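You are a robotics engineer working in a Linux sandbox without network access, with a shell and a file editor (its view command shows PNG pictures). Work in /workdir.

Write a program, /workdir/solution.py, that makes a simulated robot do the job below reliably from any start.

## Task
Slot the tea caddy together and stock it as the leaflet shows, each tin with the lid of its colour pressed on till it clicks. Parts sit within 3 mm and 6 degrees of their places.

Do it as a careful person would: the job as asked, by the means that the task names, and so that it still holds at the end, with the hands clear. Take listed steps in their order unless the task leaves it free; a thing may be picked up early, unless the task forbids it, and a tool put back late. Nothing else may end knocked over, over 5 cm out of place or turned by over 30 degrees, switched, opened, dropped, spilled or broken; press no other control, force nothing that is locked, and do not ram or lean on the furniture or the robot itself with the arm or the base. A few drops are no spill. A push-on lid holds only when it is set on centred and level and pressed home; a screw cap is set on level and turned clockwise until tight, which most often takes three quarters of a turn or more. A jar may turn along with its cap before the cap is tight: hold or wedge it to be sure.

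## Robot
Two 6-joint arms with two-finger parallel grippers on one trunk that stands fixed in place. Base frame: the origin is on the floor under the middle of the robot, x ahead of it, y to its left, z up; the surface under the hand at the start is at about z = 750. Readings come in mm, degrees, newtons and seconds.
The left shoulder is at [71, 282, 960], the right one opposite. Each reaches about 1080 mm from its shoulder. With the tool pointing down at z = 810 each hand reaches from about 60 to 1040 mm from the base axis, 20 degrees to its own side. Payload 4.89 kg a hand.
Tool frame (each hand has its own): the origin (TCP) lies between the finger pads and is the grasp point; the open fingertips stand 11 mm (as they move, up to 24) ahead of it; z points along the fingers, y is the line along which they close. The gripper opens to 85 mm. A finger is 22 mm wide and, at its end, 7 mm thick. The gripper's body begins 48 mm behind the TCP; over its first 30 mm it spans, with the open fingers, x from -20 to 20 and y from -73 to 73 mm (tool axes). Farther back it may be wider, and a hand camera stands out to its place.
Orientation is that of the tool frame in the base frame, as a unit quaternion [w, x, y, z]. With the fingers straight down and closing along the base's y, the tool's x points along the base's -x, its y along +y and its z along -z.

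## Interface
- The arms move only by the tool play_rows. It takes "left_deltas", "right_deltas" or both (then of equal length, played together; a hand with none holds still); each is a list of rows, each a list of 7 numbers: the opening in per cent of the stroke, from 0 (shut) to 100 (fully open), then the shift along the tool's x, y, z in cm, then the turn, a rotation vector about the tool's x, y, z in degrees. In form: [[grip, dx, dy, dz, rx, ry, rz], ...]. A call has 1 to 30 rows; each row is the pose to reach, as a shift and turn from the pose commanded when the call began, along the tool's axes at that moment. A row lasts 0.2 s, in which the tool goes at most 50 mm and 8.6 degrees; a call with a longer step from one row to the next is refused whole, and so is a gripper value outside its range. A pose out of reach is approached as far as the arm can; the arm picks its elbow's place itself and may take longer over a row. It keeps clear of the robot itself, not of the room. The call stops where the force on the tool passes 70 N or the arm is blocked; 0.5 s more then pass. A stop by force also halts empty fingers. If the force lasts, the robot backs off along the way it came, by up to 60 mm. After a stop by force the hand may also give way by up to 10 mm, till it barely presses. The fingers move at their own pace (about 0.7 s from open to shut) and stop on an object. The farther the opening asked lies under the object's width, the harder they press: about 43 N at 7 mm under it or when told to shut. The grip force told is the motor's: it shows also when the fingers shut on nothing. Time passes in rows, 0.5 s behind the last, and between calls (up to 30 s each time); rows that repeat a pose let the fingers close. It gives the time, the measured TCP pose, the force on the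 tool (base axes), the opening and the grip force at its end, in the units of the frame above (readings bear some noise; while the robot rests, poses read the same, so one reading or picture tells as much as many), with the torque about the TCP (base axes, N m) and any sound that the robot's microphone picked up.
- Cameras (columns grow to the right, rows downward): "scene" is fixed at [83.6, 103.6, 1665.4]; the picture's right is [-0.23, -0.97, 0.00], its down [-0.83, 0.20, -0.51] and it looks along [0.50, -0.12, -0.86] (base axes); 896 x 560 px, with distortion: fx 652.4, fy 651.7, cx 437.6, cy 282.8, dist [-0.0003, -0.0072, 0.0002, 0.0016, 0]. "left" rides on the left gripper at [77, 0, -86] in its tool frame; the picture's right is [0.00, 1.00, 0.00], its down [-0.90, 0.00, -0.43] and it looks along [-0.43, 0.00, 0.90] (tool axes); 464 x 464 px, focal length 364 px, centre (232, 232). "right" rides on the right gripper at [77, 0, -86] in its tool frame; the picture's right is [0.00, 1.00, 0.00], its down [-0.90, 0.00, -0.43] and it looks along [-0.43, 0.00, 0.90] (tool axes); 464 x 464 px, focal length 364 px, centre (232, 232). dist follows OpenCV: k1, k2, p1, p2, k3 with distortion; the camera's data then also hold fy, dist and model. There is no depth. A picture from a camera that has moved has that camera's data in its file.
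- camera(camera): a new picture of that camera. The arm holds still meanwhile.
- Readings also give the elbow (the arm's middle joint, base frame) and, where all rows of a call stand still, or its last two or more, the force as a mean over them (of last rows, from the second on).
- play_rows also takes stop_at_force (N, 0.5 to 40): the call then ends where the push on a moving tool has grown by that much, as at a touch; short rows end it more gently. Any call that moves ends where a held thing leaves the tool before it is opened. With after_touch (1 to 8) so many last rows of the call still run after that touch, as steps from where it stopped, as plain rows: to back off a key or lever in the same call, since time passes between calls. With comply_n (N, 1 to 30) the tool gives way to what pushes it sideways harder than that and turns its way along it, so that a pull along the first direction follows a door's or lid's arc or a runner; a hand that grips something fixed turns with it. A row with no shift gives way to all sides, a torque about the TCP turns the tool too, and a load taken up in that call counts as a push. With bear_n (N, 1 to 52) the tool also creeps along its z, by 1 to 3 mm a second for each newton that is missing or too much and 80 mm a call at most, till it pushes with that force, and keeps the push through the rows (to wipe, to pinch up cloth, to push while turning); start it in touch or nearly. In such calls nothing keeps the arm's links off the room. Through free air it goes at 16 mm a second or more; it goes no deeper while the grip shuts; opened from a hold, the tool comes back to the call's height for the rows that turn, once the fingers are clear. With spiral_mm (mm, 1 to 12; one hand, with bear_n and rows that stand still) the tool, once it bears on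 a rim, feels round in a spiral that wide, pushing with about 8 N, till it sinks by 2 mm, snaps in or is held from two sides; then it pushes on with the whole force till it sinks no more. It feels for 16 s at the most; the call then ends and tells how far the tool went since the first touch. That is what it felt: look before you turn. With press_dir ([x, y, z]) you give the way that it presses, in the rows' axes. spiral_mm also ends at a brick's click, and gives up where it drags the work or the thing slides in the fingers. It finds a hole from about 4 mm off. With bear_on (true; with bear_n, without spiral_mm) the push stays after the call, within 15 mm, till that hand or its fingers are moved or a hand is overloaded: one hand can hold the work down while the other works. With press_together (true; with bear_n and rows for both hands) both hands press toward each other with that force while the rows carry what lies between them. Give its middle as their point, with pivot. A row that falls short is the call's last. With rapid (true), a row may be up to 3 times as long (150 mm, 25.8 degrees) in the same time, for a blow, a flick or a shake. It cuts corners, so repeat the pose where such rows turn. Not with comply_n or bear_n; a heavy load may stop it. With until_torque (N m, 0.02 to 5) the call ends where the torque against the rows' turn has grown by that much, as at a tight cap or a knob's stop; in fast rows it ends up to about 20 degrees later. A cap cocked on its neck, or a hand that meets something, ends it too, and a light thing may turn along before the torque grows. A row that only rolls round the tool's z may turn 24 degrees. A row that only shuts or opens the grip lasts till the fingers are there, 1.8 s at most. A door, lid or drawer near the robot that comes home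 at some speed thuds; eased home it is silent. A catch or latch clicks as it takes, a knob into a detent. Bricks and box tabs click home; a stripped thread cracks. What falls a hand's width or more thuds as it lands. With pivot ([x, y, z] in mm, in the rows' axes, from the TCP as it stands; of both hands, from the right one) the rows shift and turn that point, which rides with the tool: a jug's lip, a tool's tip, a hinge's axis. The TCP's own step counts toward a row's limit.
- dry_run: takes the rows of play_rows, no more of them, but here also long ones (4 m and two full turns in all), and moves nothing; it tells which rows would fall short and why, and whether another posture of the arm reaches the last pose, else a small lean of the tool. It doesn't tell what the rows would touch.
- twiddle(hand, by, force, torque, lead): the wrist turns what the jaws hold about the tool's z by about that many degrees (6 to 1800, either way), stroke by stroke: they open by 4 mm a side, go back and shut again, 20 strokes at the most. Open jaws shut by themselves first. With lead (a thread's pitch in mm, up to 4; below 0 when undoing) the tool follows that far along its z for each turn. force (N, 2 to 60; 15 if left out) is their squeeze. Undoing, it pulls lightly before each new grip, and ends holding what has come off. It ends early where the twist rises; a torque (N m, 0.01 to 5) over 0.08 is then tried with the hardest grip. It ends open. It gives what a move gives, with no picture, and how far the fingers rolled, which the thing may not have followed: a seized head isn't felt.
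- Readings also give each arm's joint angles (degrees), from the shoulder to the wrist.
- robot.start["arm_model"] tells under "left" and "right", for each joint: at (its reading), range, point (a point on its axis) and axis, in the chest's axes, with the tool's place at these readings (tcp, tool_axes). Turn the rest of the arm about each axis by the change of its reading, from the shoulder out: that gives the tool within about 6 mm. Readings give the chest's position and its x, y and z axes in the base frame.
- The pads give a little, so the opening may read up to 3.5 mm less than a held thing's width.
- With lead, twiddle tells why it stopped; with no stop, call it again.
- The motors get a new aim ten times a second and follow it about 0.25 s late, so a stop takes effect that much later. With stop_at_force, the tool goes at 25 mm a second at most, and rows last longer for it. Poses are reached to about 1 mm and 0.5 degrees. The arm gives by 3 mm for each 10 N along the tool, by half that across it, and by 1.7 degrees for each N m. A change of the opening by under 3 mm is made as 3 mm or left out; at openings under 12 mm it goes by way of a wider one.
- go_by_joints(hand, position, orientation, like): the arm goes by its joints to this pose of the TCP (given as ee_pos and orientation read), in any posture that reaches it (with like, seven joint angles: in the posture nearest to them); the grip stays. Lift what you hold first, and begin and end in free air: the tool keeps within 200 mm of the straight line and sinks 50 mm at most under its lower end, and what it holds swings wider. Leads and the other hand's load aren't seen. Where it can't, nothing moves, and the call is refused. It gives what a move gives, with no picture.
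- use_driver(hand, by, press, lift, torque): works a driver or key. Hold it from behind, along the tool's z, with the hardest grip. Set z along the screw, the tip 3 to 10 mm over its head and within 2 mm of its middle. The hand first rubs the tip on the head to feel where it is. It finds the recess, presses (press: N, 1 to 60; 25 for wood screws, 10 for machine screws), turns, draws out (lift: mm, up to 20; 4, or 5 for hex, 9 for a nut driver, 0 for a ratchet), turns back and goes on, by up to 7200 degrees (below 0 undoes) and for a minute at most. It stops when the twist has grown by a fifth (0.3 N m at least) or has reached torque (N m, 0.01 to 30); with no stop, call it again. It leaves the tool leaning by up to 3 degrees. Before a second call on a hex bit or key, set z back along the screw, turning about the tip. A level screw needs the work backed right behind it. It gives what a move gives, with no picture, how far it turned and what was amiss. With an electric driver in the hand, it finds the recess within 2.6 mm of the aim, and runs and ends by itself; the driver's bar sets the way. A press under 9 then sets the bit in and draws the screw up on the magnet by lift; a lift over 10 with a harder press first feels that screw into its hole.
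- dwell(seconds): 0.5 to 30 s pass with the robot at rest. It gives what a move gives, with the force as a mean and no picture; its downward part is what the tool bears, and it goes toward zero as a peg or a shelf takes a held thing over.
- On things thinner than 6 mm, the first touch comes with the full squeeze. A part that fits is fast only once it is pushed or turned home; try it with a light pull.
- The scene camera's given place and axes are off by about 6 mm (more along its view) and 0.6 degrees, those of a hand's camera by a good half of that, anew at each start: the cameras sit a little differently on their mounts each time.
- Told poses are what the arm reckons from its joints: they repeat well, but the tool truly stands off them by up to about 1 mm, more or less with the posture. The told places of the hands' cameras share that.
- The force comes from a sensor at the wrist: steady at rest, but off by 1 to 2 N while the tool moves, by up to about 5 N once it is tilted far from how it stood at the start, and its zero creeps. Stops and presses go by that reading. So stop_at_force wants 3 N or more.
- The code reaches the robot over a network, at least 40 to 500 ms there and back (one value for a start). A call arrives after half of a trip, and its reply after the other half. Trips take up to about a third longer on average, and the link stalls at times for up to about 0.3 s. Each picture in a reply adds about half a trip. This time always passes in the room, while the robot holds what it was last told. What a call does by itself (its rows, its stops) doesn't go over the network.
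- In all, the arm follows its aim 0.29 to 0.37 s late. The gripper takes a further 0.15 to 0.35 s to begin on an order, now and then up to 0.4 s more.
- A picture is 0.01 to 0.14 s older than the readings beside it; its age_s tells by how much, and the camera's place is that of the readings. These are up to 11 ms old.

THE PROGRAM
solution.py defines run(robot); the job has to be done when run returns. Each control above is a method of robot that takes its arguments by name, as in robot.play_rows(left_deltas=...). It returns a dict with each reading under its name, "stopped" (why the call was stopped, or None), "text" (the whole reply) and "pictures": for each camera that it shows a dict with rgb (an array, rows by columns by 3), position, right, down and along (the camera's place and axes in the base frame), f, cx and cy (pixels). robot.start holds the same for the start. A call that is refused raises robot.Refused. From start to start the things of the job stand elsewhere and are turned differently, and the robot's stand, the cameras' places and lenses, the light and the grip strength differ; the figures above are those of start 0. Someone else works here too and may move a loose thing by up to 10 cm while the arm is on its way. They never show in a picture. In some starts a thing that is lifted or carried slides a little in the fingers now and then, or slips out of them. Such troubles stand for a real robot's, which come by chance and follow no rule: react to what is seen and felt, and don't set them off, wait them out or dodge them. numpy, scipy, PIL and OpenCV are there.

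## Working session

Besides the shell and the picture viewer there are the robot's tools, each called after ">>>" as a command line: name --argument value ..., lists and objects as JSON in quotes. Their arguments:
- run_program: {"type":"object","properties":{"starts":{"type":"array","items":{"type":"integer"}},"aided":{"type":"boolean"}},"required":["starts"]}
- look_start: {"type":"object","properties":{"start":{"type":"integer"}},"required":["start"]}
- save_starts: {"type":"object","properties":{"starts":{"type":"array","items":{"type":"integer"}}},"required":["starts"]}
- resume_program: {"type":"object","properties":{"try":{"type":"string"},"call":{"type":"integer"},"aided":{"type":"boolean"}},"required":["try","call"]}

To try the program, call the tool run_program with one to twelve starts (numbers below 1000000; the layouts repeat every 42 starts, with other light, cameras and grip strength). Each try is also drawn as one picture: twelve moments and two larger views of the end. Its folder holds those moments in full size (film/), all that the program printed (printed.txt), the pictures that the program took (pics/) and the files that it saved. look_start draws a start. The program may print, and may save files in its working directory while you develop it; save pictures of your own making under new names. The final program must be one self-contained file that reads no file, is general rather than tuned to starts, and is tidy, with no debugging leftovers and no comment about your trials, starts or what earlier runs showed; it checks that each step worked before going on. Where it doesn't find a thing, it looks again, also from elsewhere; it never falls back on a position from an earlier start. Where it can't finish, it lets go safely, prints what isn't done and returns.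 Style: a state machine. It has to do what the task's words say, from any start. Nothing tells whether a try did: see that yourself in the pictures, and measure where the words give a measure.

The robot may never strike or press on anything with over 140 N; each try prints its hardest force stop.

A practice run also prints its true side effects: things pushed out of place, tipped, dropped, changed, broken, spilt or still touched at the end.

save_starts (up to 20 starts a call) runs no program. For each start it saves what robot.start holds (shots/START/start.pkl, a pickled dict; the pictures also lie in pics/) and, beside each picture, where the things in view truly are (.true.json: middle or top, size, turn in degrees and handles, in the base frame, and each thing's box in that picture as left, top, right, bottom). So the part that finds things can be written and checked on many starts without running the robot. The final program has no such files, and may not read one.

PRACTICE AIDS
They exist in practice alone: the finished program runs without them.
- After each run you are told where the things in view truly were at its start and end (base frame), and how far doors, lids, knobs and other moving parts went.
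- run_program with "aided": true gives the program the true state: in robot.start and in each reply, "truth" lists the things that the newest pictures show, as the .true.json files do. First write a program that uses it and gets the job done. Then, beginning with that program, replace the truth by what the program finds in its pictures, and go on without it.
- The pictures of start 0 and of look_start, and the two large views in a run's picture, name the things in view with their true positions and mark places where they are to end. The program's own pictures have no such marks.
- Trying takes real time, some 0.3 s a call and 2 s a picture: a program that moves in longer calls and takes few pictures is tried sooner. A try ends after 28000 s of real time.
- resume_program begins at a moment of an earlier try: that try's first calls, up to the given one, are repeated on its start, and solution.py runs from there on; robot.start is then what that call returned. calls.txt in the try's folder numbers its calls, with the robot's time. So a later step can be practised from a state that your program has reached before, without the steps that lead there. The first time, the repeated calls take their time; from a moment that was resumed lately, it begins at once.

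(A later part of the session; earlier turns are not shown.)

>>> run_program --starts '[215,216,217,218,219,220,221,222,223,224,225,226]'

```text
start 215: the program ran to its end; ended at 1451 s after 606 calls; force stops 0; side effects: none; picture: runs/043_start215/film.png
truly, at the start (base frame, mm): caddy base middle [500.0, 87.0, 760.0], turned -42.0 degrees; short wall middle [688.0, 233.0, 785.0], turned 46.0 degrees; short wall middle [712.0, 209.0, 785.0], turned 46.0 degrees; short wall middle [737.0, 185.0, 785.0], turned 46.0 degrees; short wall middle [761.0, 162.0, 785.0], turned 46.0 degrees; long wall middle [664.0, 257.0, 780.0], turned 46.0 degrees; long wall middle [640.0, 280.0, 780.0], turned 46.0 degrees; tall wall middle [615.0, 304.0, 810.0], turned 46.0 degrees; green tea tin middle [760.0, -103.0, 793.0], turned -45.0 degrees; red tea tin middle [873.0, -212.0, 787.0], turned 158.0 degrees; yellow tea tin middle [549.0, -161.0, 790.0], turned 36.0 degrees; white pot middle [774.0, -233.0, 800.0], turned 105.0 degrees; white name clip middle [869.0, 49.0, 760.0], turned -125.0 degrees; brown pot middle [967.0, 24.0, 794.0], turned 61.0 degrees; brown name clip middle [628.0, -230.0, 755.0], turned 143.0 degrees; blue pot middle [871.0, 165.0, 794.0], turned -13.0 degrees
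truly, at the end (base frame, mm): caddy base middle [499.0, 87.0, 760.0], turned -42.0 degrees; short wall middle [576.0, 19.0, 787.0], turned 49.0 degrees; short wall middle [525.0, 65.0, 787.0], turned 48.0 degrees; short wall middle [474.0, 110.0, 787.0], turned 49.0 degrees; short wall middle [423.0, 155.0, 787.0], turned 48.0 degrees; long wall middle [455.0, 37.0, 792.0], turned 138.0 degrees; long wall middle [499.0, 88.0, 792.0], turned -42.0 degrees; tall wall middle [544.0, 138.0, 822.0], turned -42.0 degrees; green tea tin middle [472.0, 158.0, 807.0], turned -41.0 degrees; red tea tin middle [523.0, 112.0, 807.0], turned -64.0 degrees; yellow tea tin middle [574.0, 68.0, 807.0], turned 25.0 degrees; white pot middle [425.0, 107.0, 814.0], turned 105.0 degrees; white name clip middle [404.0, 82.0, 807.0], turned -42.0 degrees; brown pot middle [476.0, 62.0, 814.0], turned -33.0 degrees; brown name clip middle [455.0, 37.0, 807.0], turned -42.0 degrees; blue pot middle [529.0, 16.0, 814.0], turned -55.0 degrees
The caddy is put together and stocked.
606 calls survey@171 replan@228 survey@475 survey@545

start 216: the program ran to its end; ended at 1299 s after 554 calls; force stops 0; side effects: none; picture: runs/043_start216/film.png
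truly, at the start (base frame, mm): caddy base middle [562.0, 71.0, 760.0], turned -47.0 degrees; short wall middle [748.0, 226.0, 785.0], turned 47.0 degrees; short wall middle [773.0, 203.0, 785.0], turned 47.0 degrees; short wall middle [798.0, 180.0, 785.0], turned 47.0 degrees; short wall middle [823.0, 157.0, 785.0], turned 47.0 degrees; long wall middle [723.0, 250.0, 780.0], turned 47.0 degrees; long wall middle [698.0, 273.0, 780.0], turned 47.0 degrees; tall wall middle [674.0, 296.0, 810.0], turned 47.0 degrees; green tea tin middle [816.0, -105.0, 793.0], turned -44.0 degrees; red tea tin middle [916.0, 107.0, 787.0], turned -175.0 degrees; yellow tea tin middle [706.0, -107.0, 793.0], turned 171.0 degrees; white pot middle [1028.0, -125.0, 794.0], turned 158.0 degrees; white name clip middle [666.0, -189.0, 766.0], turned 10.0 degrees; brown pot middle [739.0, -32.0, 800.0], turned 46.0 degrees; brown name clip middle [898.0, 33.0, 760.0], turned 110.0 degrees; blue pot middle [1019.0, -19.0, 794.0], turned -113.0 degrees
truly, at the end (base frame, mm): caddy base middle [562.0, 71.0, 760.0], turned -47.0 degrees; short wall middle [632.0, -4.0, 787.0], turned 43.0 degrees; short wall middle [585.0, 46.0, 787.0], turned 43.0 degrees; short wall middle [539.0, 95.0, 787.0], turned 43.0 degrees; short wall middle [492.0, 145.0, 787.0], turned 43.0 degrees; long wall middle [512.0, 23.0, 792.0], turned 133.0 degrees; long wall middle [561.0, 70.0, 792.0], turned 133.0 degrees; tall wall middle [612.0, 117.0, 823.0], turned 133.0 degrees; green tea tin middle [541.0, 143.0, 807.0], turned -2.0 degrees; red tea tin middle [587.0, 93.0, 807.0], turned -133.0 degrees; yellow tea tin middle [634.0, 44.0, 807.0], turned 165.0 degrees; white pot middle [490.0, 97.0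, 814.0], turned 171.0 degrees; white name clip middle [466.0, 73.0, 808.0], turned -47.0 degrees; brown pot middle [537.0, 47.0, 814.0], turned 12.0 degrees; brown name clip middle [512.0, 24.0, 807.0], turned 133.0 degrees; blue pot middle [584.0, -2.0, 814.0], turned -10.0 degrees
The caddy is put together and stocked.
554 calls survey@138 survey@336 survey@347

start 217: the program ran to its end; ended at 2105 s after 853 calls; force stops 0; side effects: none; picture: runs/043_start217/film.png
truly, at the start (base frame, mm): caddy base middle [494.0, -71.0, 760.0], turned -41.0 degrees; short wall middle [679.0, 85.0, 785.0], turned 45.0 degrees; short wall middle [703.0, 61.0, 785.0], turned 45.0 degrees; short wall middle [727.0, 37.0, 785.0], turned 45.0 degrees; short wall middle [751.0, 13.0, 785.0], turned 45.0 degrees; long wall middle [655.0, 109.0, 780.0], turned 45.0 degrees; long wall middle [631.0, 133.0, 780.0], turned 45.0 degrees; tall wall middle [607.0, 157.0, 810.0], turned 45.0 degrees; green tea tin middle [760.0, -244.0, 793.0], turned -45.0 degrees; red tea tin middle [968.0, -73.0, 787.0], turned 22.0 degrees; yellow tea tin middle [711.0, -98.0, 792.0], turned -140.0 degrees; white pot middle [960.0, -233.0, 794.0], turned 140.0 degrees; white name clip middle [607.0, -353.0, 755.0], turned 121.0 degrees; brown pot middle [845.0, -228.0, 800.0], turned -44.0 degrees; brown name clip middle [774.0, -384.0, 766.0], turned 148.0 degrees; blue pot middle [864.0, -142.0, 794.0], turned 58.0 degrees
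truly, at the end (base frame, mm): caddy base middle [493.0, -71.0, 760.0], turned -41.0 degrees; short wall middle [571.0, -138.0, 787.0], turned 49.0 degrees; short wall middle [520.0, -94.0, 787.0], turned 49.0 degrees; short wall middle [468.0, -49.0, 787.0], turned 49.0 degrees; short wall middle [417.0, -5.0, 787.0], turned 49.0 degrees; long wall middle [449.0, -123.0, 792.0], turned -41.0 degrees; long wall middle [494.0, -71.0, 792.0], turned -41.0 degrees; tall wall middle [538.0, -20.0, 822.0], turned 139.0 degrees; green tea tin middle [466.0, -1.0, 807.0], turned -132.0 degrees; red tea tin middle [516.0, -46.0, 807.0], turned 132.0 degrees; yellow tea tin middle [568.0, -91.0, 807.0], turned 134.0 degrees; white pot middle [960.0, -233.0, 794.0], turned 140.0 degrees; white name clip middle [398.0, -79.0, 807.0], turned 139.0 degrees; brown pot middle [845.0, -228.0, 800.0], turned -44.0 degrees; brown name clip middle [449.0, -123.0, 807.0], turned 139.0 degrees; blue pot middle [864.0, -142.0, 794.0], turned 58.0 degrees
Not done: yellow lid, white pot, brown pot, blue pot (the yellow lid is not to be found).
853 calls survey@47 survey@245 recover@259 survey@265 recover@281 survey@284 recover@299 recover@301 survey@369 survey@401 recover@511 recover@555 survey@624 replan@694

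start 218: the program ran to its end; ended at 1762 s after 705 calls; force stops 0; side effects: none; picture: runs/043_start218/film.png
truly, at the start (base frame, mm): caddy base middle [452.0, 100.0, 760.0], turned -45.0 degrees; short wall middle [649.0, 265.0, 785.0], turned 41.0 degrees; short wall middle [671.0, 239.0, 785.0], turned 41.0 degrees; short wall middle [694.0, 213.0, 785.0], turned 41.0 degrees; short wall middle [716.0, 188.0, 785.0], turned 41.0 degrees; long wall middle [627.0, 290.0, 780.0], turned 41.0 degrees; long wall middle [604.0, 316.0, 780.0], turned 41.0 degrees; tall wall middle [582.0, 342.0, 810.0], turned 41.0 degrees; green tea tin middle [725.0, -67.0, 793.0], turned -45.0 degrees; red tea tin middle [757.0, -240.0, 791.0], turned -37.0 degrees; yellow tea tin middle [522.0, -137.0, 790.0], turned -36.0 degrees; white pot middle [839.0, -177.0, 797.0], turned -92.0 degrees; white name clip middle [922.0, -24.0, 760.0], turned -153.0 degrees; brown pot middle [980.0, 51.0, 794.0], turned -141.0 degrees; brown name clip middle [906.0, 170.0, 760.0], turned 37.0 degrees; blue pot middle [828.0, 180.0, 794.0], turned 27.0 degrees
truly, at the end (base frame, mm): caddy base middle [453.0, 101.0, 760.0], turned -45.0 degrees; short wall middle [478.0, 77.0, 787.0], turned 45.0 degrees; short wall middle [526.0, 29.0, 787.0], turned 45.0 degrees; short wall middle [430.0, 125.0, 787.0], turned 45.0 degrees; short wall middle [381.0, 173.0, 787.0], turned 45.0 degrees; long wall middle [406.0, 53.0, 792.0], turned -45.0 degrees; long wall middle [453.0, 101.0, 792.0], turned -45.0 degrees; tall wall middle [502.0, 150.0, 822.0], turned -45.0 degrees; green tea tin middle [430.0, 173.0, 807.0], turned -45.0 degrees; red tea tin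 middle [477.0, 126.0, 807.0], turned 102.0 degrees; yellow tea tin middle [527.0, 77.0, 807.0], turned -54.0 degrees; white pot middle [381.0, 125.0, 814.0], turned -2.0 degrees; white name clip middle [359.0, 100.0, 807.0], turned -45.0 degrees; brown pot middle [430.0, 76.0, 814.0], turned -51.0 degrees; brown name clip middle [406.0, 52.0, 807.0], turned -45.0 degrees; blue pot middle [478.0, 29.0, 814.0], turned -3.0 degrees
The caddy is put together and stocked.
705 calls survey@108 shove@117 recover@128 survey@150 survey@166 recover@303 recover@383 survey@384 survey@503 recover@653 survey@656 recover@673 survey@677

start 219: the program ran to its end; ended at 1548 s after 661 calls; force stops 0; side effects: none; picture: runs/043_start219/film.png
truly, at the start (base frame, mm): caddy base middle [474.0, 21.0, 760.0], turned -45.0 degrees; short wall middle [643.0, 191.0, 785.0], turned 45.0 degrees; short wall middle [668.0, 167.0, 785.0], turned 45.0 degrees; short wall middle [692.0, 143.0, 785.0], turned 45.0 degrees; short wall middle [716.0, 119.0, 785.0], turned 45.0 degrees; long wall middle [619.0, 215.0, 780.0], turned 45.0 degrees; long wall middle [595.0, 239.0, 780.0], turned 45.0 degrees; tall wall middle [571.0, 263.0, 810.0], turned 45.0 degrees; green tea tin middle [725.0, -138.0, 793.0], turned -45.0 degrees; red tea tin middle [821.0, -285.0, 787.0], turned -62.0 degrees; yellow tea tin middle [952.0, -56.0, 787.0], turned -112.0 degrees; white pot middle [786.0, -202.0, 800.0], turned 57.0 degrees; white name clip middle [499.0, -168.0, 755.0], turned 56.0 degrees; brown pot middle [899.0, 82.0, 794.0], turned 26.0 degrees; brown name clip middle [436.0, -132.0, 760.0], turned -65.0 degrees; blue pot middle [761.0, -44.0, 800.0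], turned -16.0 degrees
truly, at the end (base frame, mm): caddy base middle [473.0, 21.0, 760.0], turned -45.0 degrees; short wall middle [498.0, -4.0, 787.0], turned 45.0 degrees; short wall middle [449.0, 44.0, 787.0], turned 45.0 degrees; short wall middle [546.0, -51.0, 787.0], turned -135.0 degrees; short wall middle [401.0, 92.0, 787.0], turned 45.0 degrees; long wall middle [426.0, -28.0, 792.0], turned 135.0 degrees; long wall middle [474.0, 20.0, 792.0], turned -45.0 degrees; tall wall middle [521.0, 69.0, 822.0], turned -45.0 degrees; green tea tin middle [450.0, 93.0, 807.0], turned -13.0 degrees; red tea tin middle [499.0, 45.0, 807.0], turned -60.0 degrees; yellow tea tin middle [545.0, -3.0, 807.0], turned -22.0 degrees; white pot middle [402.0, 45.0, 814.0], turned -3.0 degrees; white name clip middle [378.0, 20.0, 807.0], turned -45.0 degrees; brown pot middle [450.0, -5.0, 814.0], turned 71.0 degrees; brown name clip middle [426.0, -28.0, 807.0], turned 135.0 degrees; blue pot middle [498.0, -52.0, 814.0], turned -1.0 degrees
The caddy is put together and stocked.
661 calls survey@88 survey@145 replan@360 survey@452

start 220: the program ran to its end; ended at 1141 s after 533 calls; force stops 0; side effects: none; picture: runs/043_start220/film.png
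truly, at the start (base frame, mm): caddy base middle [464.0, 105.0, 760.0], turned -45.0 degrees; short wall middle [636.0, 257.0, 785.0], turned 43.0 degrees; short wall middle [659.0, 232.0, 785.0], turned 43.0 degrees; short wall middle [682.0, 208.0, 785.0], turned 43.0 degrees; short wall middle [706.0, 183.0, 785.0], turned 43.0 degrees; long wall middle [612.0, 282.0, 780.0], turned 43.0 degrees; long wall middle [589.0, 307.0, 780.0], turned 43.0 degrees; tall wall middle [566.0, 331.0, 810.0], turned 43.0 degrees; green tea tin middle [725.0, -67.0, 793.0], turned -45.0 degrees; red tea tin middle [925.0, 73.0, 787.0], turned 83.0 degrees; yellow tea tin middle [686.0, -292.0, 791.0], turned -46.0 degrees; white pot middle [806.0, -95.0, 800.0], turned 34.0 degrees; white name clip middle [970.0, 20.0, 760.0], turned 12.0 degrees; brown pot middle [810.0, 35.0, 798.0], turned -72.0 degrees; brown name clip middle [768.0, 142.0, 760.0], turned 172.0 degrees; blue pot middle [833.0, -190.0, 794.0], turned -126.0 degrees
truly, at the end (base frame, mm): caddy base middle [465.0, 106.0, 760.0], turned -45.0 degrees; short wall middle [489.0, 82.0, 787.0], turned 45.0 degrees; short wall middle [441.0, 130.0, 787.0], turned 45.0 degrees; short wall middle [537.0, 34.0, 787.0], turned -135.0 degrees; short wall middle [393.0, 178.0, 787.0], turned 45.0 degrees; long wall middle [417.0, 58.0, 792.0], turned -45.0 degrees; long wall middle [465.0, 106.0, 792.0], turned -45.0 degrees; tall wall middle [513.0, 154.0, 822.0], turned -45.0 degrees; green tea tin middle [440.0, 179.0, 807.0], turned -30.0 degrees; red tea tin middle [490.0, 130.0, 807.0], turned 83.0 degrees; yellow tea tin middle [537.0, 81.0, 807.0], turned 118.0 degrees; white pot middle [392.0, 129.0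, 814.0], turned -11.0 degrees; white name clip middle [369.0, 104.0, 807.0], turned 135.0 degrees; brown pot middle [441.0, 80.0, 814.0], turned 108.0 degrees; brown name clip middle [417.0, 58.0, 807.0], turned 135.0 degrees; blue pot middle [488.0, 33.0, 814.0], turned -21.0 degrees
The caddy is put together and stocked.
533 calls survey@87 replan@268 survey@470

start 221: the program ran to its end; ended at 1242 s after 513 calls; force stops 0; side effects: none; picture: runs/043_start221/film.png
truly, at the start (base frame, mm): caddy base middle [452.0, 172.0, 760.0], turned -39.0 degrees; short wall middle [643.0, 332.0, 785.0], turned 45.0 degrees; short wall middle [668.0, 308.0, 785.0], turned 45.0 degrees; short wall middle [692.0, 284.0, 785.0], turned 45.0 degrees; short wall middle [716.0, 260.0, 785.0], turned 45.0 degrees; long wall middle [619.0, 356.0, 780.0], turned 45.0 degrees; long wall middle [595.0, 380.0, 780.0], turned 45.0 degrees; tall wall middle [571.0, 404.0, 810.0], turned 45.0 degrees; green tea tin middle [725.0, 4.0, 793.0], turned -45.0 degrees; red tea tin middle [705.0, -234.0, 790.0], turned -102.0 degrees; yellow tea tin middle [665.0, 64.0, 793.0], turned -45.0 degrees; white pot middle [899.0, -42.0, 794.0], turned -105.0 degrees; white name clip middle [583.0, 235.0, 760.0], turned -61.0 degrees; brown pot middle [932.0, 129.0, 794.0], turned -88.0 degrees; brown name clip middle [648.0, -127.0, 766.0], turned 162.0 degrees; blue pot middle [692.0, 136.0, 800.0], turned -55.0 degrees
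truly, at the end (base frame, mm): caddy base middle [451.0, 172.0, 760.0], turned -39.0 degrees; short wall middle [531.0, 108.0, 787.0], turned 51.0 degrees; short wall middle [478.0, 151.0, 787.0], turned 51.0 degrees; short wall middle [425.0, 193.0, 787.0], turned 51.0 degrees; short wall middle [372.0, 236.0, 787.0], turned 51.0 degrees; long wall middle [409.0, 119.0, 792.0], turned -39.0 degrees; long wall middle [451.0, 172.0, 792.0], turned 141.0 degrees; tall wall middle [494.0, 225.0, 822.0], turned -39.0 degrees; green tea tin middle [421.0, 240.0, 807.0], turned -46.0 degrees; red tea tin middle [474.0, 198.0, 807.0], turned 8.0 degrees; yellow tea tin middle [527.0, 156.0, 807.0], turned -72.0 degrees; white pot middle [377.0, 188.0, 814.0], turned -69.0 degrees; white name clip middle [357.0, 161.0, 807.0], turned 141.0 degrees; brown pot middle [431.0, 145.0, 814.0], turned -22.0 degrees; brown name clip middle [409.0, 119.0, 807.0], turned 141.0 degrees; blue pot middle [484.0, 102.0, 814.0], turned -34.0 degrees
The caddy is put together and stocked.
513 calls survey@178 recover@317 recover@383

start 222: the program ran to its end; ended at 1608 s after 624 calls; force stops 0; side effects: none; picture: runs/043_start222/film.png
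truly, at the start (base frame, mm): caddy base middle [477.0, -41.0, 760.0], turned -38.0 degrees; short wall middle [641.0, 123.0, 785.0], turned 41.0 degrees; short wall middle [663.0, 97.0, 785.0], turned 41.0 degrees; short wall middle [686.0, 71.0, 785.0], turned 41.0 degrees; short wall middle [708.0, 45.0, 785.0], turned 41.0 degrees; long wall middle [619.0, 149.0, 780.0], turned 41.0 degrees; long wall middle [597.0, 174.0, 780.0], turned 41.0 degrees; tall wall middle [575.0, 200.0, 810.0], turned 41.0 degrees; green tea tin middle [725.0, -209.0, 793.0], turned -45.0 degrees; red tea tin middle [917.0, -194.0, 790.0], turned -54.0 degrees; yellow tea tin middle [899.0, -63.0, 787.0], turned 104.0 degrees; white pot middle [842.0, -133.0, 798.0], turned 146.0 degrees; white name clip middle [849.0, -243.0, 766.0], turned 21.0 degrees; brown pot middle [654.0, -141.0, 800.0], turned 38.0 degrees; brown name clip middle [530.0, -283.0, 755.0], turned 98.0 degrees; blue pot middle [848.0, -326.0, 794.0], turned 149.0 degrees
truly, at the end (base frame, mm): caddy base middle [477.0, -40.0, 760.0], turned -38.0 degrees; short wall middle [558.0, -102.0, 787.0], turned 52.0 degrees; short wall middle [505.0, -61.0, 787.0], turned 52.0 degrees; short wall middle [451.0, -19.0, 787.0], turned 52.0 degrees; short wall middle [397.0, 22.0, 787.0], turned 52.0 degrees; long wall middle [436.0, -94.0, 792.0], turned -38.0 degrees; long wall middle [478.0, -40.0, 792.0], turned -38.0 degrees; tall wall middle [519.0, 13.0, 822.0], turned -38.0 degrees; green tea tin middle [445.0, 28.0, 807.0], turned 8.0 degrees; red tea tin middle [499.0, -14.0, 807.0], turned 28.0 degrees; yellow tea tin middle [552.0, -54.0, 807.0], turned 109.0 degrees; white pot middle [403.0, -26.0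, 814.0], turned 78.0 degrees; white name clip middle [383.0, -52.0, 807.0], turned -37.0 degrees; brown pot middle [457.0, -67.0, 814.0], turned 1.0 degrees; brown name clip middle [437.0, -93.0, 807.0], turned -38.0 degrees; blue pot middle [512.0, -109.0, 814.0], turned -84.0 degrees
The caddy is put together and stocked.
624 calls recover@80 survey@174 survey@393 recover@432 replan@434 recover@434 replan@436 recover@436 put_back@438

start 223: the program ran to its end; ended at 2013 s after 831 calls; force stops 0; side effects: none; picture: runs/043_start223/film.png
truly, at the start (base frame, mm): caddy base middle [475.0, 55.0, 760.0], turned -49.0 degrees; short wall middle [652.0, 201.0, 785.0], turned 44.0 degrees; short wall middle [676.0, 177.0, 785.0], turned 44.0 degrees; short wall middle [700.0, 153.0, 785.0], turned 44.0 degrees; short wall middle [724.0, 128.0, 785.0], turned 44.0 degrees; long wall middle [628.0, 225.0, 780.0], turned 44.0 degrees; long wall middle [604.0, 250.0, 780.0], turned 44.0 degrees; tall wall middle [581.0, 274.0, 810.0], turned 44.0 degrees; green tea tin middle [725.0, -138.0, 793.0], turned -45.0 degrees; red tea tin middle [750.0, -219.0, 793.0], turned -45.0 degrees; yellow tea tin middle [735.0, 16.0, 793.0], turned -21.0 degrees; white pot middle [834.0, -164.0, 800.0], turned -128.0 degrees; white name clip middle [603.0, -281.0, 755.0], turned -66.0 degrees; brown pot middle [901.0, -49.0, 794.0], turned 13.0 degrees; brown name clip middle [790.0, -93.0, 766.0], turned -171.0 degrees; blue pot middle [826.0, 79.0, 794.0], turned -166.0 degrees
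truly, at the end (base frame, mm): caddy base middle [476.0, 56.0, 760.0], turned -49.0 degrees; short wall middle [542.0, -22.0, 787.0], turned 40.0 degrees; short wall middle [498.0, 30.0, 787.0], turned 40.0 degrees; short wall middle [454.0, 81.0, 787.0], turned 40.0 degrees; short wall middle [410.0, 133.0, 787.0], turned 40.0 degrees; long wall middle [424.0, 11.0, 792.0], turned 130.0 degrees; long wall middle [476.0, 56.0, 792.0], turned 130.0 degrees; tall wall middle [527.0, 100.0, 822.0], turned 130.0 degrees; green tea tin middle [458.0, 129.0, 807.0], turned -49.0 degrees; red tea tin middle [502.0, 77.0, 807.0], turned 26.0 degrees; yellow tea tin middle [547.0, 25.0, 807.0], turned -56.0 degrees; white pot middle [406.0, 85.0, 814.0], turned 152.0 degrees; white name clip middle [380.0, 63.0, 807.0], turned 131.0 degrees; brown pot middle [450.0, 34.0, 814.0], turned 79.0 degrees; brown name clip middle [425.0, 11.0, 807.0], turned 129.0 degrees; blue pot middle [495.0, -18.0, 814.0], turned -170.0 degrees
The caddy is put together and stocked.
831 calls survey@128 survey@169 survey@262 survey@289 survey@396 survey@412 survey@436 recover@482 survey@491 survey@505 survey@529 recover@577 replan@624 replan@788

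start 224: the program ran to its end; ended at 1292 s after 546 calls; force stops 0; side effects: none; picture: runs/043_start224/film.png
truly, at the start (base frame, mm): caddy base middle [438.0, 94.0, 760.0], turned -47.0 degrees; short wall middle [643.0, 262.0, 785.0], turned 45.0 degrees; short wall middle [668.0, 238.0, 785.0], turned 45.0 degrees; short wall middle [692.0, 214.0, 785.0], turned 45.0 degrees; short wall middle [716.0, 189.0, 785.0], turned 45.0 degrees; long wall middle [619.0, 286.0, 780.0], turned 45.0 degrees; long wall middle [595.0, 310.0, 780.0], turned 45.0 degrees; tall wall middle [571.0, 334.0, 810.0], turned 45.0 degrees; green tea tin middle [725.0, -67.0, 793.0], turned -45.0 degrees; red tea tin middle [953.0, -56.0, 787.0], turned -118.0 degrees; yellow tea tin middle [809.0, 109.0, 787.0], turned -144.0 degrees; white pot middle [830.0, -55.0, 800.0], turned -145.0 degrees; white name clip middle [564.0, -176.0, 755.0], turned 96.0 degrees; brown pot middle [762.0, 32.0, 800.0], turned 56.0 degrees; brown name clip middle [655.0, -88.0, 766.0], turned 36.0 degrees; blue pot middle [915.0, 69.0, 794.0], turned -44.0 degrees
truly, at the end (base frame, mm): caddy base middle [438.0, 93.0, 760.0], turned -46.0 degrees; short wall middle [509.0, 20.0, 787.0], turned 44.0 degrees; short wall middle [462.0, 69.0, 787.0], turned 44.0 degrees; short wall middle [415.0, 118.0, 787.0], turned 44.0 degrees; short wall middle [367.0, 167.0, 787.0], turned 44.0 degrees; long wall middle [389.0, 46.0, 792.0], turned 134.0 degrees; long wall middle [438.0, 93.0, 792.0], turned 134.0 degrees; tall wall middle [488.0, 141.0, 822.0], turned 134.0 degrees; green tea tin middle [725.0, -67.0, 793.0], turned -45.0 degrees; red tea tin middle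 [953.0, -56.0, 787.0], turned -118.0 degrees; yellow tea tin middle [809.0, 109.0, 787.0], turned -144.0 degrees; white pot middle [830.0, -55.0, 800.0], turned -145.0 degrees; white name clip middle [342.0, 95.0, 807.0], turned 134.0 degrees; brown pot middle [762.0, 32.0, 800.0], turned 56.0 degrees; brown name clip middle [655.0, -88.0, 766.0], turned 36.0 degrees; blue pot middle [915.0, 69.0, 794.0], turned -44.0 degrees
Not done: brown name clip, blue name clip, green tin, red tin, yellow tin, green lid, red lid, yellow lid, white pot, brown pot, blue pot (the brown name clip is not to be found).
546 calls survey@40 survey@191 survey@198 survey@222 survey@376 survey@402 survey@433 survey@455 survey@488 survey@510

start 225: the program ran to its end; ended at 1040 s after 468 calls; force stops 0; side effects: none; picture: runs/043_start225/film.png
truly, at the start (base frame, mm): caddy base middle [442.0, -40.0, 760.0], turned -51.0 degrees; short wall middle [643.0, 120.0, 785.0], turned 45.0 degrees; short wall middle [668.0, 96.0, 785.0], turned 45.0 degrees; short wall middle [692.0, 72.0, 785.0], turned 45.0 degrees; short wall middle [716.0, 48.0, 785.0], turned 45.0 degrees; long wall middle [619.0, 144.0, 780.0], turned 45.0 degrees; long wall middle [595.0, 168.0, 780.0], turned 45.0 degrees; tall wall middle [571.0, 192.0, 810.0], turned 45.0 degrees; green tea tin middle [725.0, -209.0, 793.0], turned -45.0 degrees; red tea tin middle [796.0, -293.0, 793.0], turned 73.0 degrees; yellow tea tin middle [663.0, -166.0, 793.0], turned -78.0 degrees; white pot middle [914.0, -26.0, 794.0], turned 45.0 degrees; white name clip middle [895.0, -274.0, 760.0], turned -103.0 degrees; brown pot middle [646.0, -276.0, 800.0], turned 9.0 degrees; brown name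 clip middle [835.0, -193.0, 766.0], turned -66.0 degrees; blue pot middle [742.0, -32.0, 798.0], turned 152.0 degrees
truly, at the end (base frame, mm): caddy base middle [443.0, -39.0, 760.0], turned -51.0 degrees; short wall middle [508.0, -118.0, 787.0], turned 39.0 degrees; short wall middle [465.0, -65.0, 787.0], turned 39.0 degrees; short wall middle [422.0, -13.0, 787.0], turned 39.0 degrees; short wall middle [380.0, 40.0, 787.0], turned 39.0 degrees; long wall middle [391.0, -82.0, 792.0], turned -51.0 degrees; long wall middle [444.0, -39.0, 792.0], turned 129.0 degrees; tall wall middle [497.0, 4.0, 822.0], turned 129.0 degrees; green tea tin middle [428.0, 35.0, 807.0], turned -6.0 degrees; red tea tin middle [471.0, -18.0, 807.0], turned -173.0 degrees; yellow tea tin middle [514.0, -70.0, 807.0], turned -130.0 degrees; white pot middle [375.0, -8.0, 814.0], turned 69.0 degrees; white name clip middle [349.0, -30.0, 807.0], turned 129.0 degrees; brown pot middle [418.0, -62.0, 814.0], turned 78.0 degrees; brown name clip middle [392.0, -81.0, 807.0], turned -51.0 degrees; blue pot middle [460.0, -113.0, 814.0], turned 176.0 degrees
The caddy is put together and stocked.
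468 calls

start 226: the program ran to its end; ended at 1429 s after 575 calls; force stops 0; side effects: none; picture: runs/043_start226/film.png
truly, at the start (base frame, mm): caddy base middle [504.0, 23.0, 760.0], turned -50.0 degrees; short wall middle [714.0, 191.0, 785.0], turned 45.0 degrees; short wall middle [738.0, 167.0, 785.0], turned 45.0 degrees; short wall middle [762.0, 143.0, 785.0], turned 45.0 degrees; short wall middle [786.0, 119.0, 785.0], turned 45.0 degrees; long wall middle [690.0, 215.0, 780.0], turned 45.0 degrees; long wall middle [666.0, 239.0, 780.0], turned 45.0 degrees; tall wall middle [642.0, 263.0, 810.0], turned 45.0 degrees; green tea tin middle [795.0, -138.0, 793.0], turned -45.0 degrees; red tea tin middle [856.0, -198.0, 793.0], turned -45.0 degrees; yellow tea tin middle [904.0, -134.0, 793.0], turned -141.0 degrees; white pot middle [970.0, 73.0, 794.0], turned -41.0 degrees; white name clip middle [573.0, -185.0, 760.0], turned -175.0 degrees; brown pot middle [976.0, -200.0, 794.0], turned -161.0 degrees; brown name clip middle [681.0, -291.0, 755.0], turned 164.0 degrees; blue pot middle [894.0, -38.0, 797.0], turned -34.0 degrees
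truly, at the end (base frame, mm): caddy base middle [503.0, 22.0, 760.0], turned -50.0 degrees; short wall middle [525.0, -4.0, 787.0], turned 40.0 degrees; short wall middle [481.0, 48.0, 787.0], turned 40.0 degrees; short wall middle [569.0, -56.0, 787.0], turned -140.0 degrees; short wall middle [437.0, 100.0, 787.0], turned 40.0 degrees; long wall middle [451.0, -22.0, 792.0], turned 130.0 degrees; long wall middle [503.0, 22.0, 792.0], turned -50.0 degrees; tall wall middle [555.0, 65.0, 822.0], turned 130.0 degrees; green tea tin middle [485.0, 97.0, 807.0], turned -6.0 degrees; red tea tin middle [529.0, 43.0, 807.0], turned 40.0 degrees; yellow tea tin middle [573.0, -9.0, 807.0], turned -25.0 degrees; white pot middle [433.0, 52.0, 814.0], turned -31.0 degrees; white name clip middle [407.0, 30.0, 807.0], turned 130.0 degrees; brown pot middle [478.0, 0.0, 814.0], turned -61.0 degrees; brown name clip middle [452.0, -22.0, 807.0], turned 130.0 degrees; blue pot middle [521.0, -53.0, 814.0], turned 37.0 degrees
The caddy is put together and stocked.
575 calls survey@87 survey@234 replan@357
```

```bash
cd /workdir; ls; wc -l src/*.py; grep -n -E "DROP|recover|find|not to be" runs/043_start224/log.txt | head -80
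```

```text
build.sh
dev
pics
runs
shots
solution.py
src
start0
    90 src/a_head.py
   117 src/b_solid.py
   289 src/c_arm.py
   286 src/d_view.py
   100 src/e_parts.py
    88 src/f_find.py
   211 src/g_stock.py
   339 src/h_cell.py
   272 src/i_plan.py
   568 src/z_job.py
  2360 total
1:find_caddy None call 0 pic 0 t 0 
5:   find green lid 16 0.9 ([645.5, 77.1, 2.5], 4)
6:   find red lid 16 0.86 ([373.1, 181.9, 6.0], 0)
7:   find yellow lid 16 0.8 ([660.6, 163.0, -0.0], 0)
8:   find green tin 16 0.79 ([489.4, 213.9, 6.0], 0)
9:   find red tin 16 0.9 ([642.8, 383.1, -0.0], 0)
10:   find yellow tin 16 0.85 ([424.7, 397.5, -0.0], 0)
11:   find white pot 16 0.84 ([555.5, 297.0, 6.0], 0)
12:   find brown pot 16 0.72 ([445.9, 310.0, 6.0], 0)
13:   find blue pot 16 0.85 ([527.5, 444.5, 0.0], 0)
14:   find white name clip 16 0.71 ([458.8, 30.6, 3.8], 85)
15:   find brown name clip 16 0.66 ([454.5, 149.8, 6.0], 0)
16:   find brown name clip 17 0.57 ([454.7, 149.7, 6.0], 0)
17:   find brown name clip 18 0.61 ([454.4, 149.9, 6.0], 0)
18:   find brown name clip 19 0.56 ([454.5, 150.0, 6.0], 0)
19:   find blue name clip 19 0.79 ([560.5, 371.9, -0.0], 0)
21:   find brown name clip 30 0.56 ([454.5, 150.0, 6.0], 0)
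22:   find brown name clip 31 0.19 ([450.3, 152.5, 11.5], 90)
78:DROP in lift long wall [1.4, -1.5, -24.0, 1.9, 5.0, 0.0]
82:survey long wall call 191 pic 60 t 412 the long wall is not to be found
83:   find long wall 3 0.78 ([163.4, 400.9, 24.5], 90)
84:   find brown name clip 3 0.0 False
85:survey long wall call 198 pic 63 t 422 the long wall is not to be found
86:   find brown name clip 11 0.63 ([454.6, 150.2, 6.0], 0)
87:   find brown name clip 12 0.57 ([454.7, 150.1, 6.0], 0)
88:   find brown name clip 13 0.57 ([454.5, 149.9, 6.0], 0)
89:   find brown name clip 14 0.53 ([454.5, 150.0, 6.0], 0)
90:survey long wall call 222 pic 74 t 496 the long wall is not to be found
91:   find brown name clip 25 0.53 ([454.5, 150.0, 6.0], 0)
92:   find brown name clip 26 0.54 ([454.6, 150.0, 6.0], 0)
93:   find brown name clip 27 0.59 ([454.5, 150.0, 6.0], 0)
94:   find brown name clip 28 0.16 ([465.2, 146.2, 6.0], 0)
168:survey brown name clip call 376 pic 116 t 861 the brown name clip is not to be found
169:   find brown name clip 8 0.61 ([454.4, 150.3, 6.0], 0)
170:   find brown name clip 9 0.57 ([454.5, 150.2, 6.0], 0)
171:   find brown name clip 10 0.58 ([454.4, 150.1, 6.0], 0)
172:   find brown name clip 11 0.55 ([454.5, 150.0, 6.0], 0)
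173:survey brown name clip call 402 pic 127 t 922 the brown name clip is not to be found
174:   find brown name clip 22 0.55 ([454.5, 150.0, 6.0], 0)
175:   find brown name clip 23 0.17 ([465.0, 145.8, 6.0], 0)
176:survey brown name clip call 433 pic 139 t 1005 the brown name clip is not to be found
177:   find brown name clip 8 0.55 ([454.5, 149.8, 6.0], 0)
178:   find brown name clip 9 0.51 ([454.6, 149.9, 6.0], 0)
179:   find brown name clip 10 0.6 ([454.4, 149.9, 6.0], 0)
180:   find brown name clip 11 0.57 ([454.5, 150.0, 6.0], 0)
181:survey brown name clip call 455 pic 150 t 1052 the brown name clip is not to be found
182:   find brown name clip 22 0.57 ([454.5, 150.0, 6.0], 0)
183:   find brown name clip 23 0.15 ([465.1, 146.0, 6.0], 0)
184:survey brown name clip call 488 pic 162 t 1137 the brown name clip is not to be found
185:   find brown name clip 8 0.6 ([454.4, 149.9, 6.0], 0)
186:   find brown name clip 9 0.52 ([454.6, 150.1, 6.0], 0)
187:   find brown name clip 10 0.64 ([454.8, 150.1, 4.6], 1)
188:   find brown name clip 11 0.6 ([454.7, 150.2, 4.7], 1)
189:survey brown name clip call 510 pic 173 t 1184 the brown name clip is not to be found
190:   find brown name clip 22 0.61 ([454.7, 150.1, 4.7], 1)
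191:   find brown name clip 23 0.5 ([454.7, 150.1, 6.0], 0)
192:   find brown name clip 24 0.56 ([454.6, 150.0, 6.0], 0)
193:   find brown name clip 25 0.18 ([465.4, 146.0, 6.0], 0)
```

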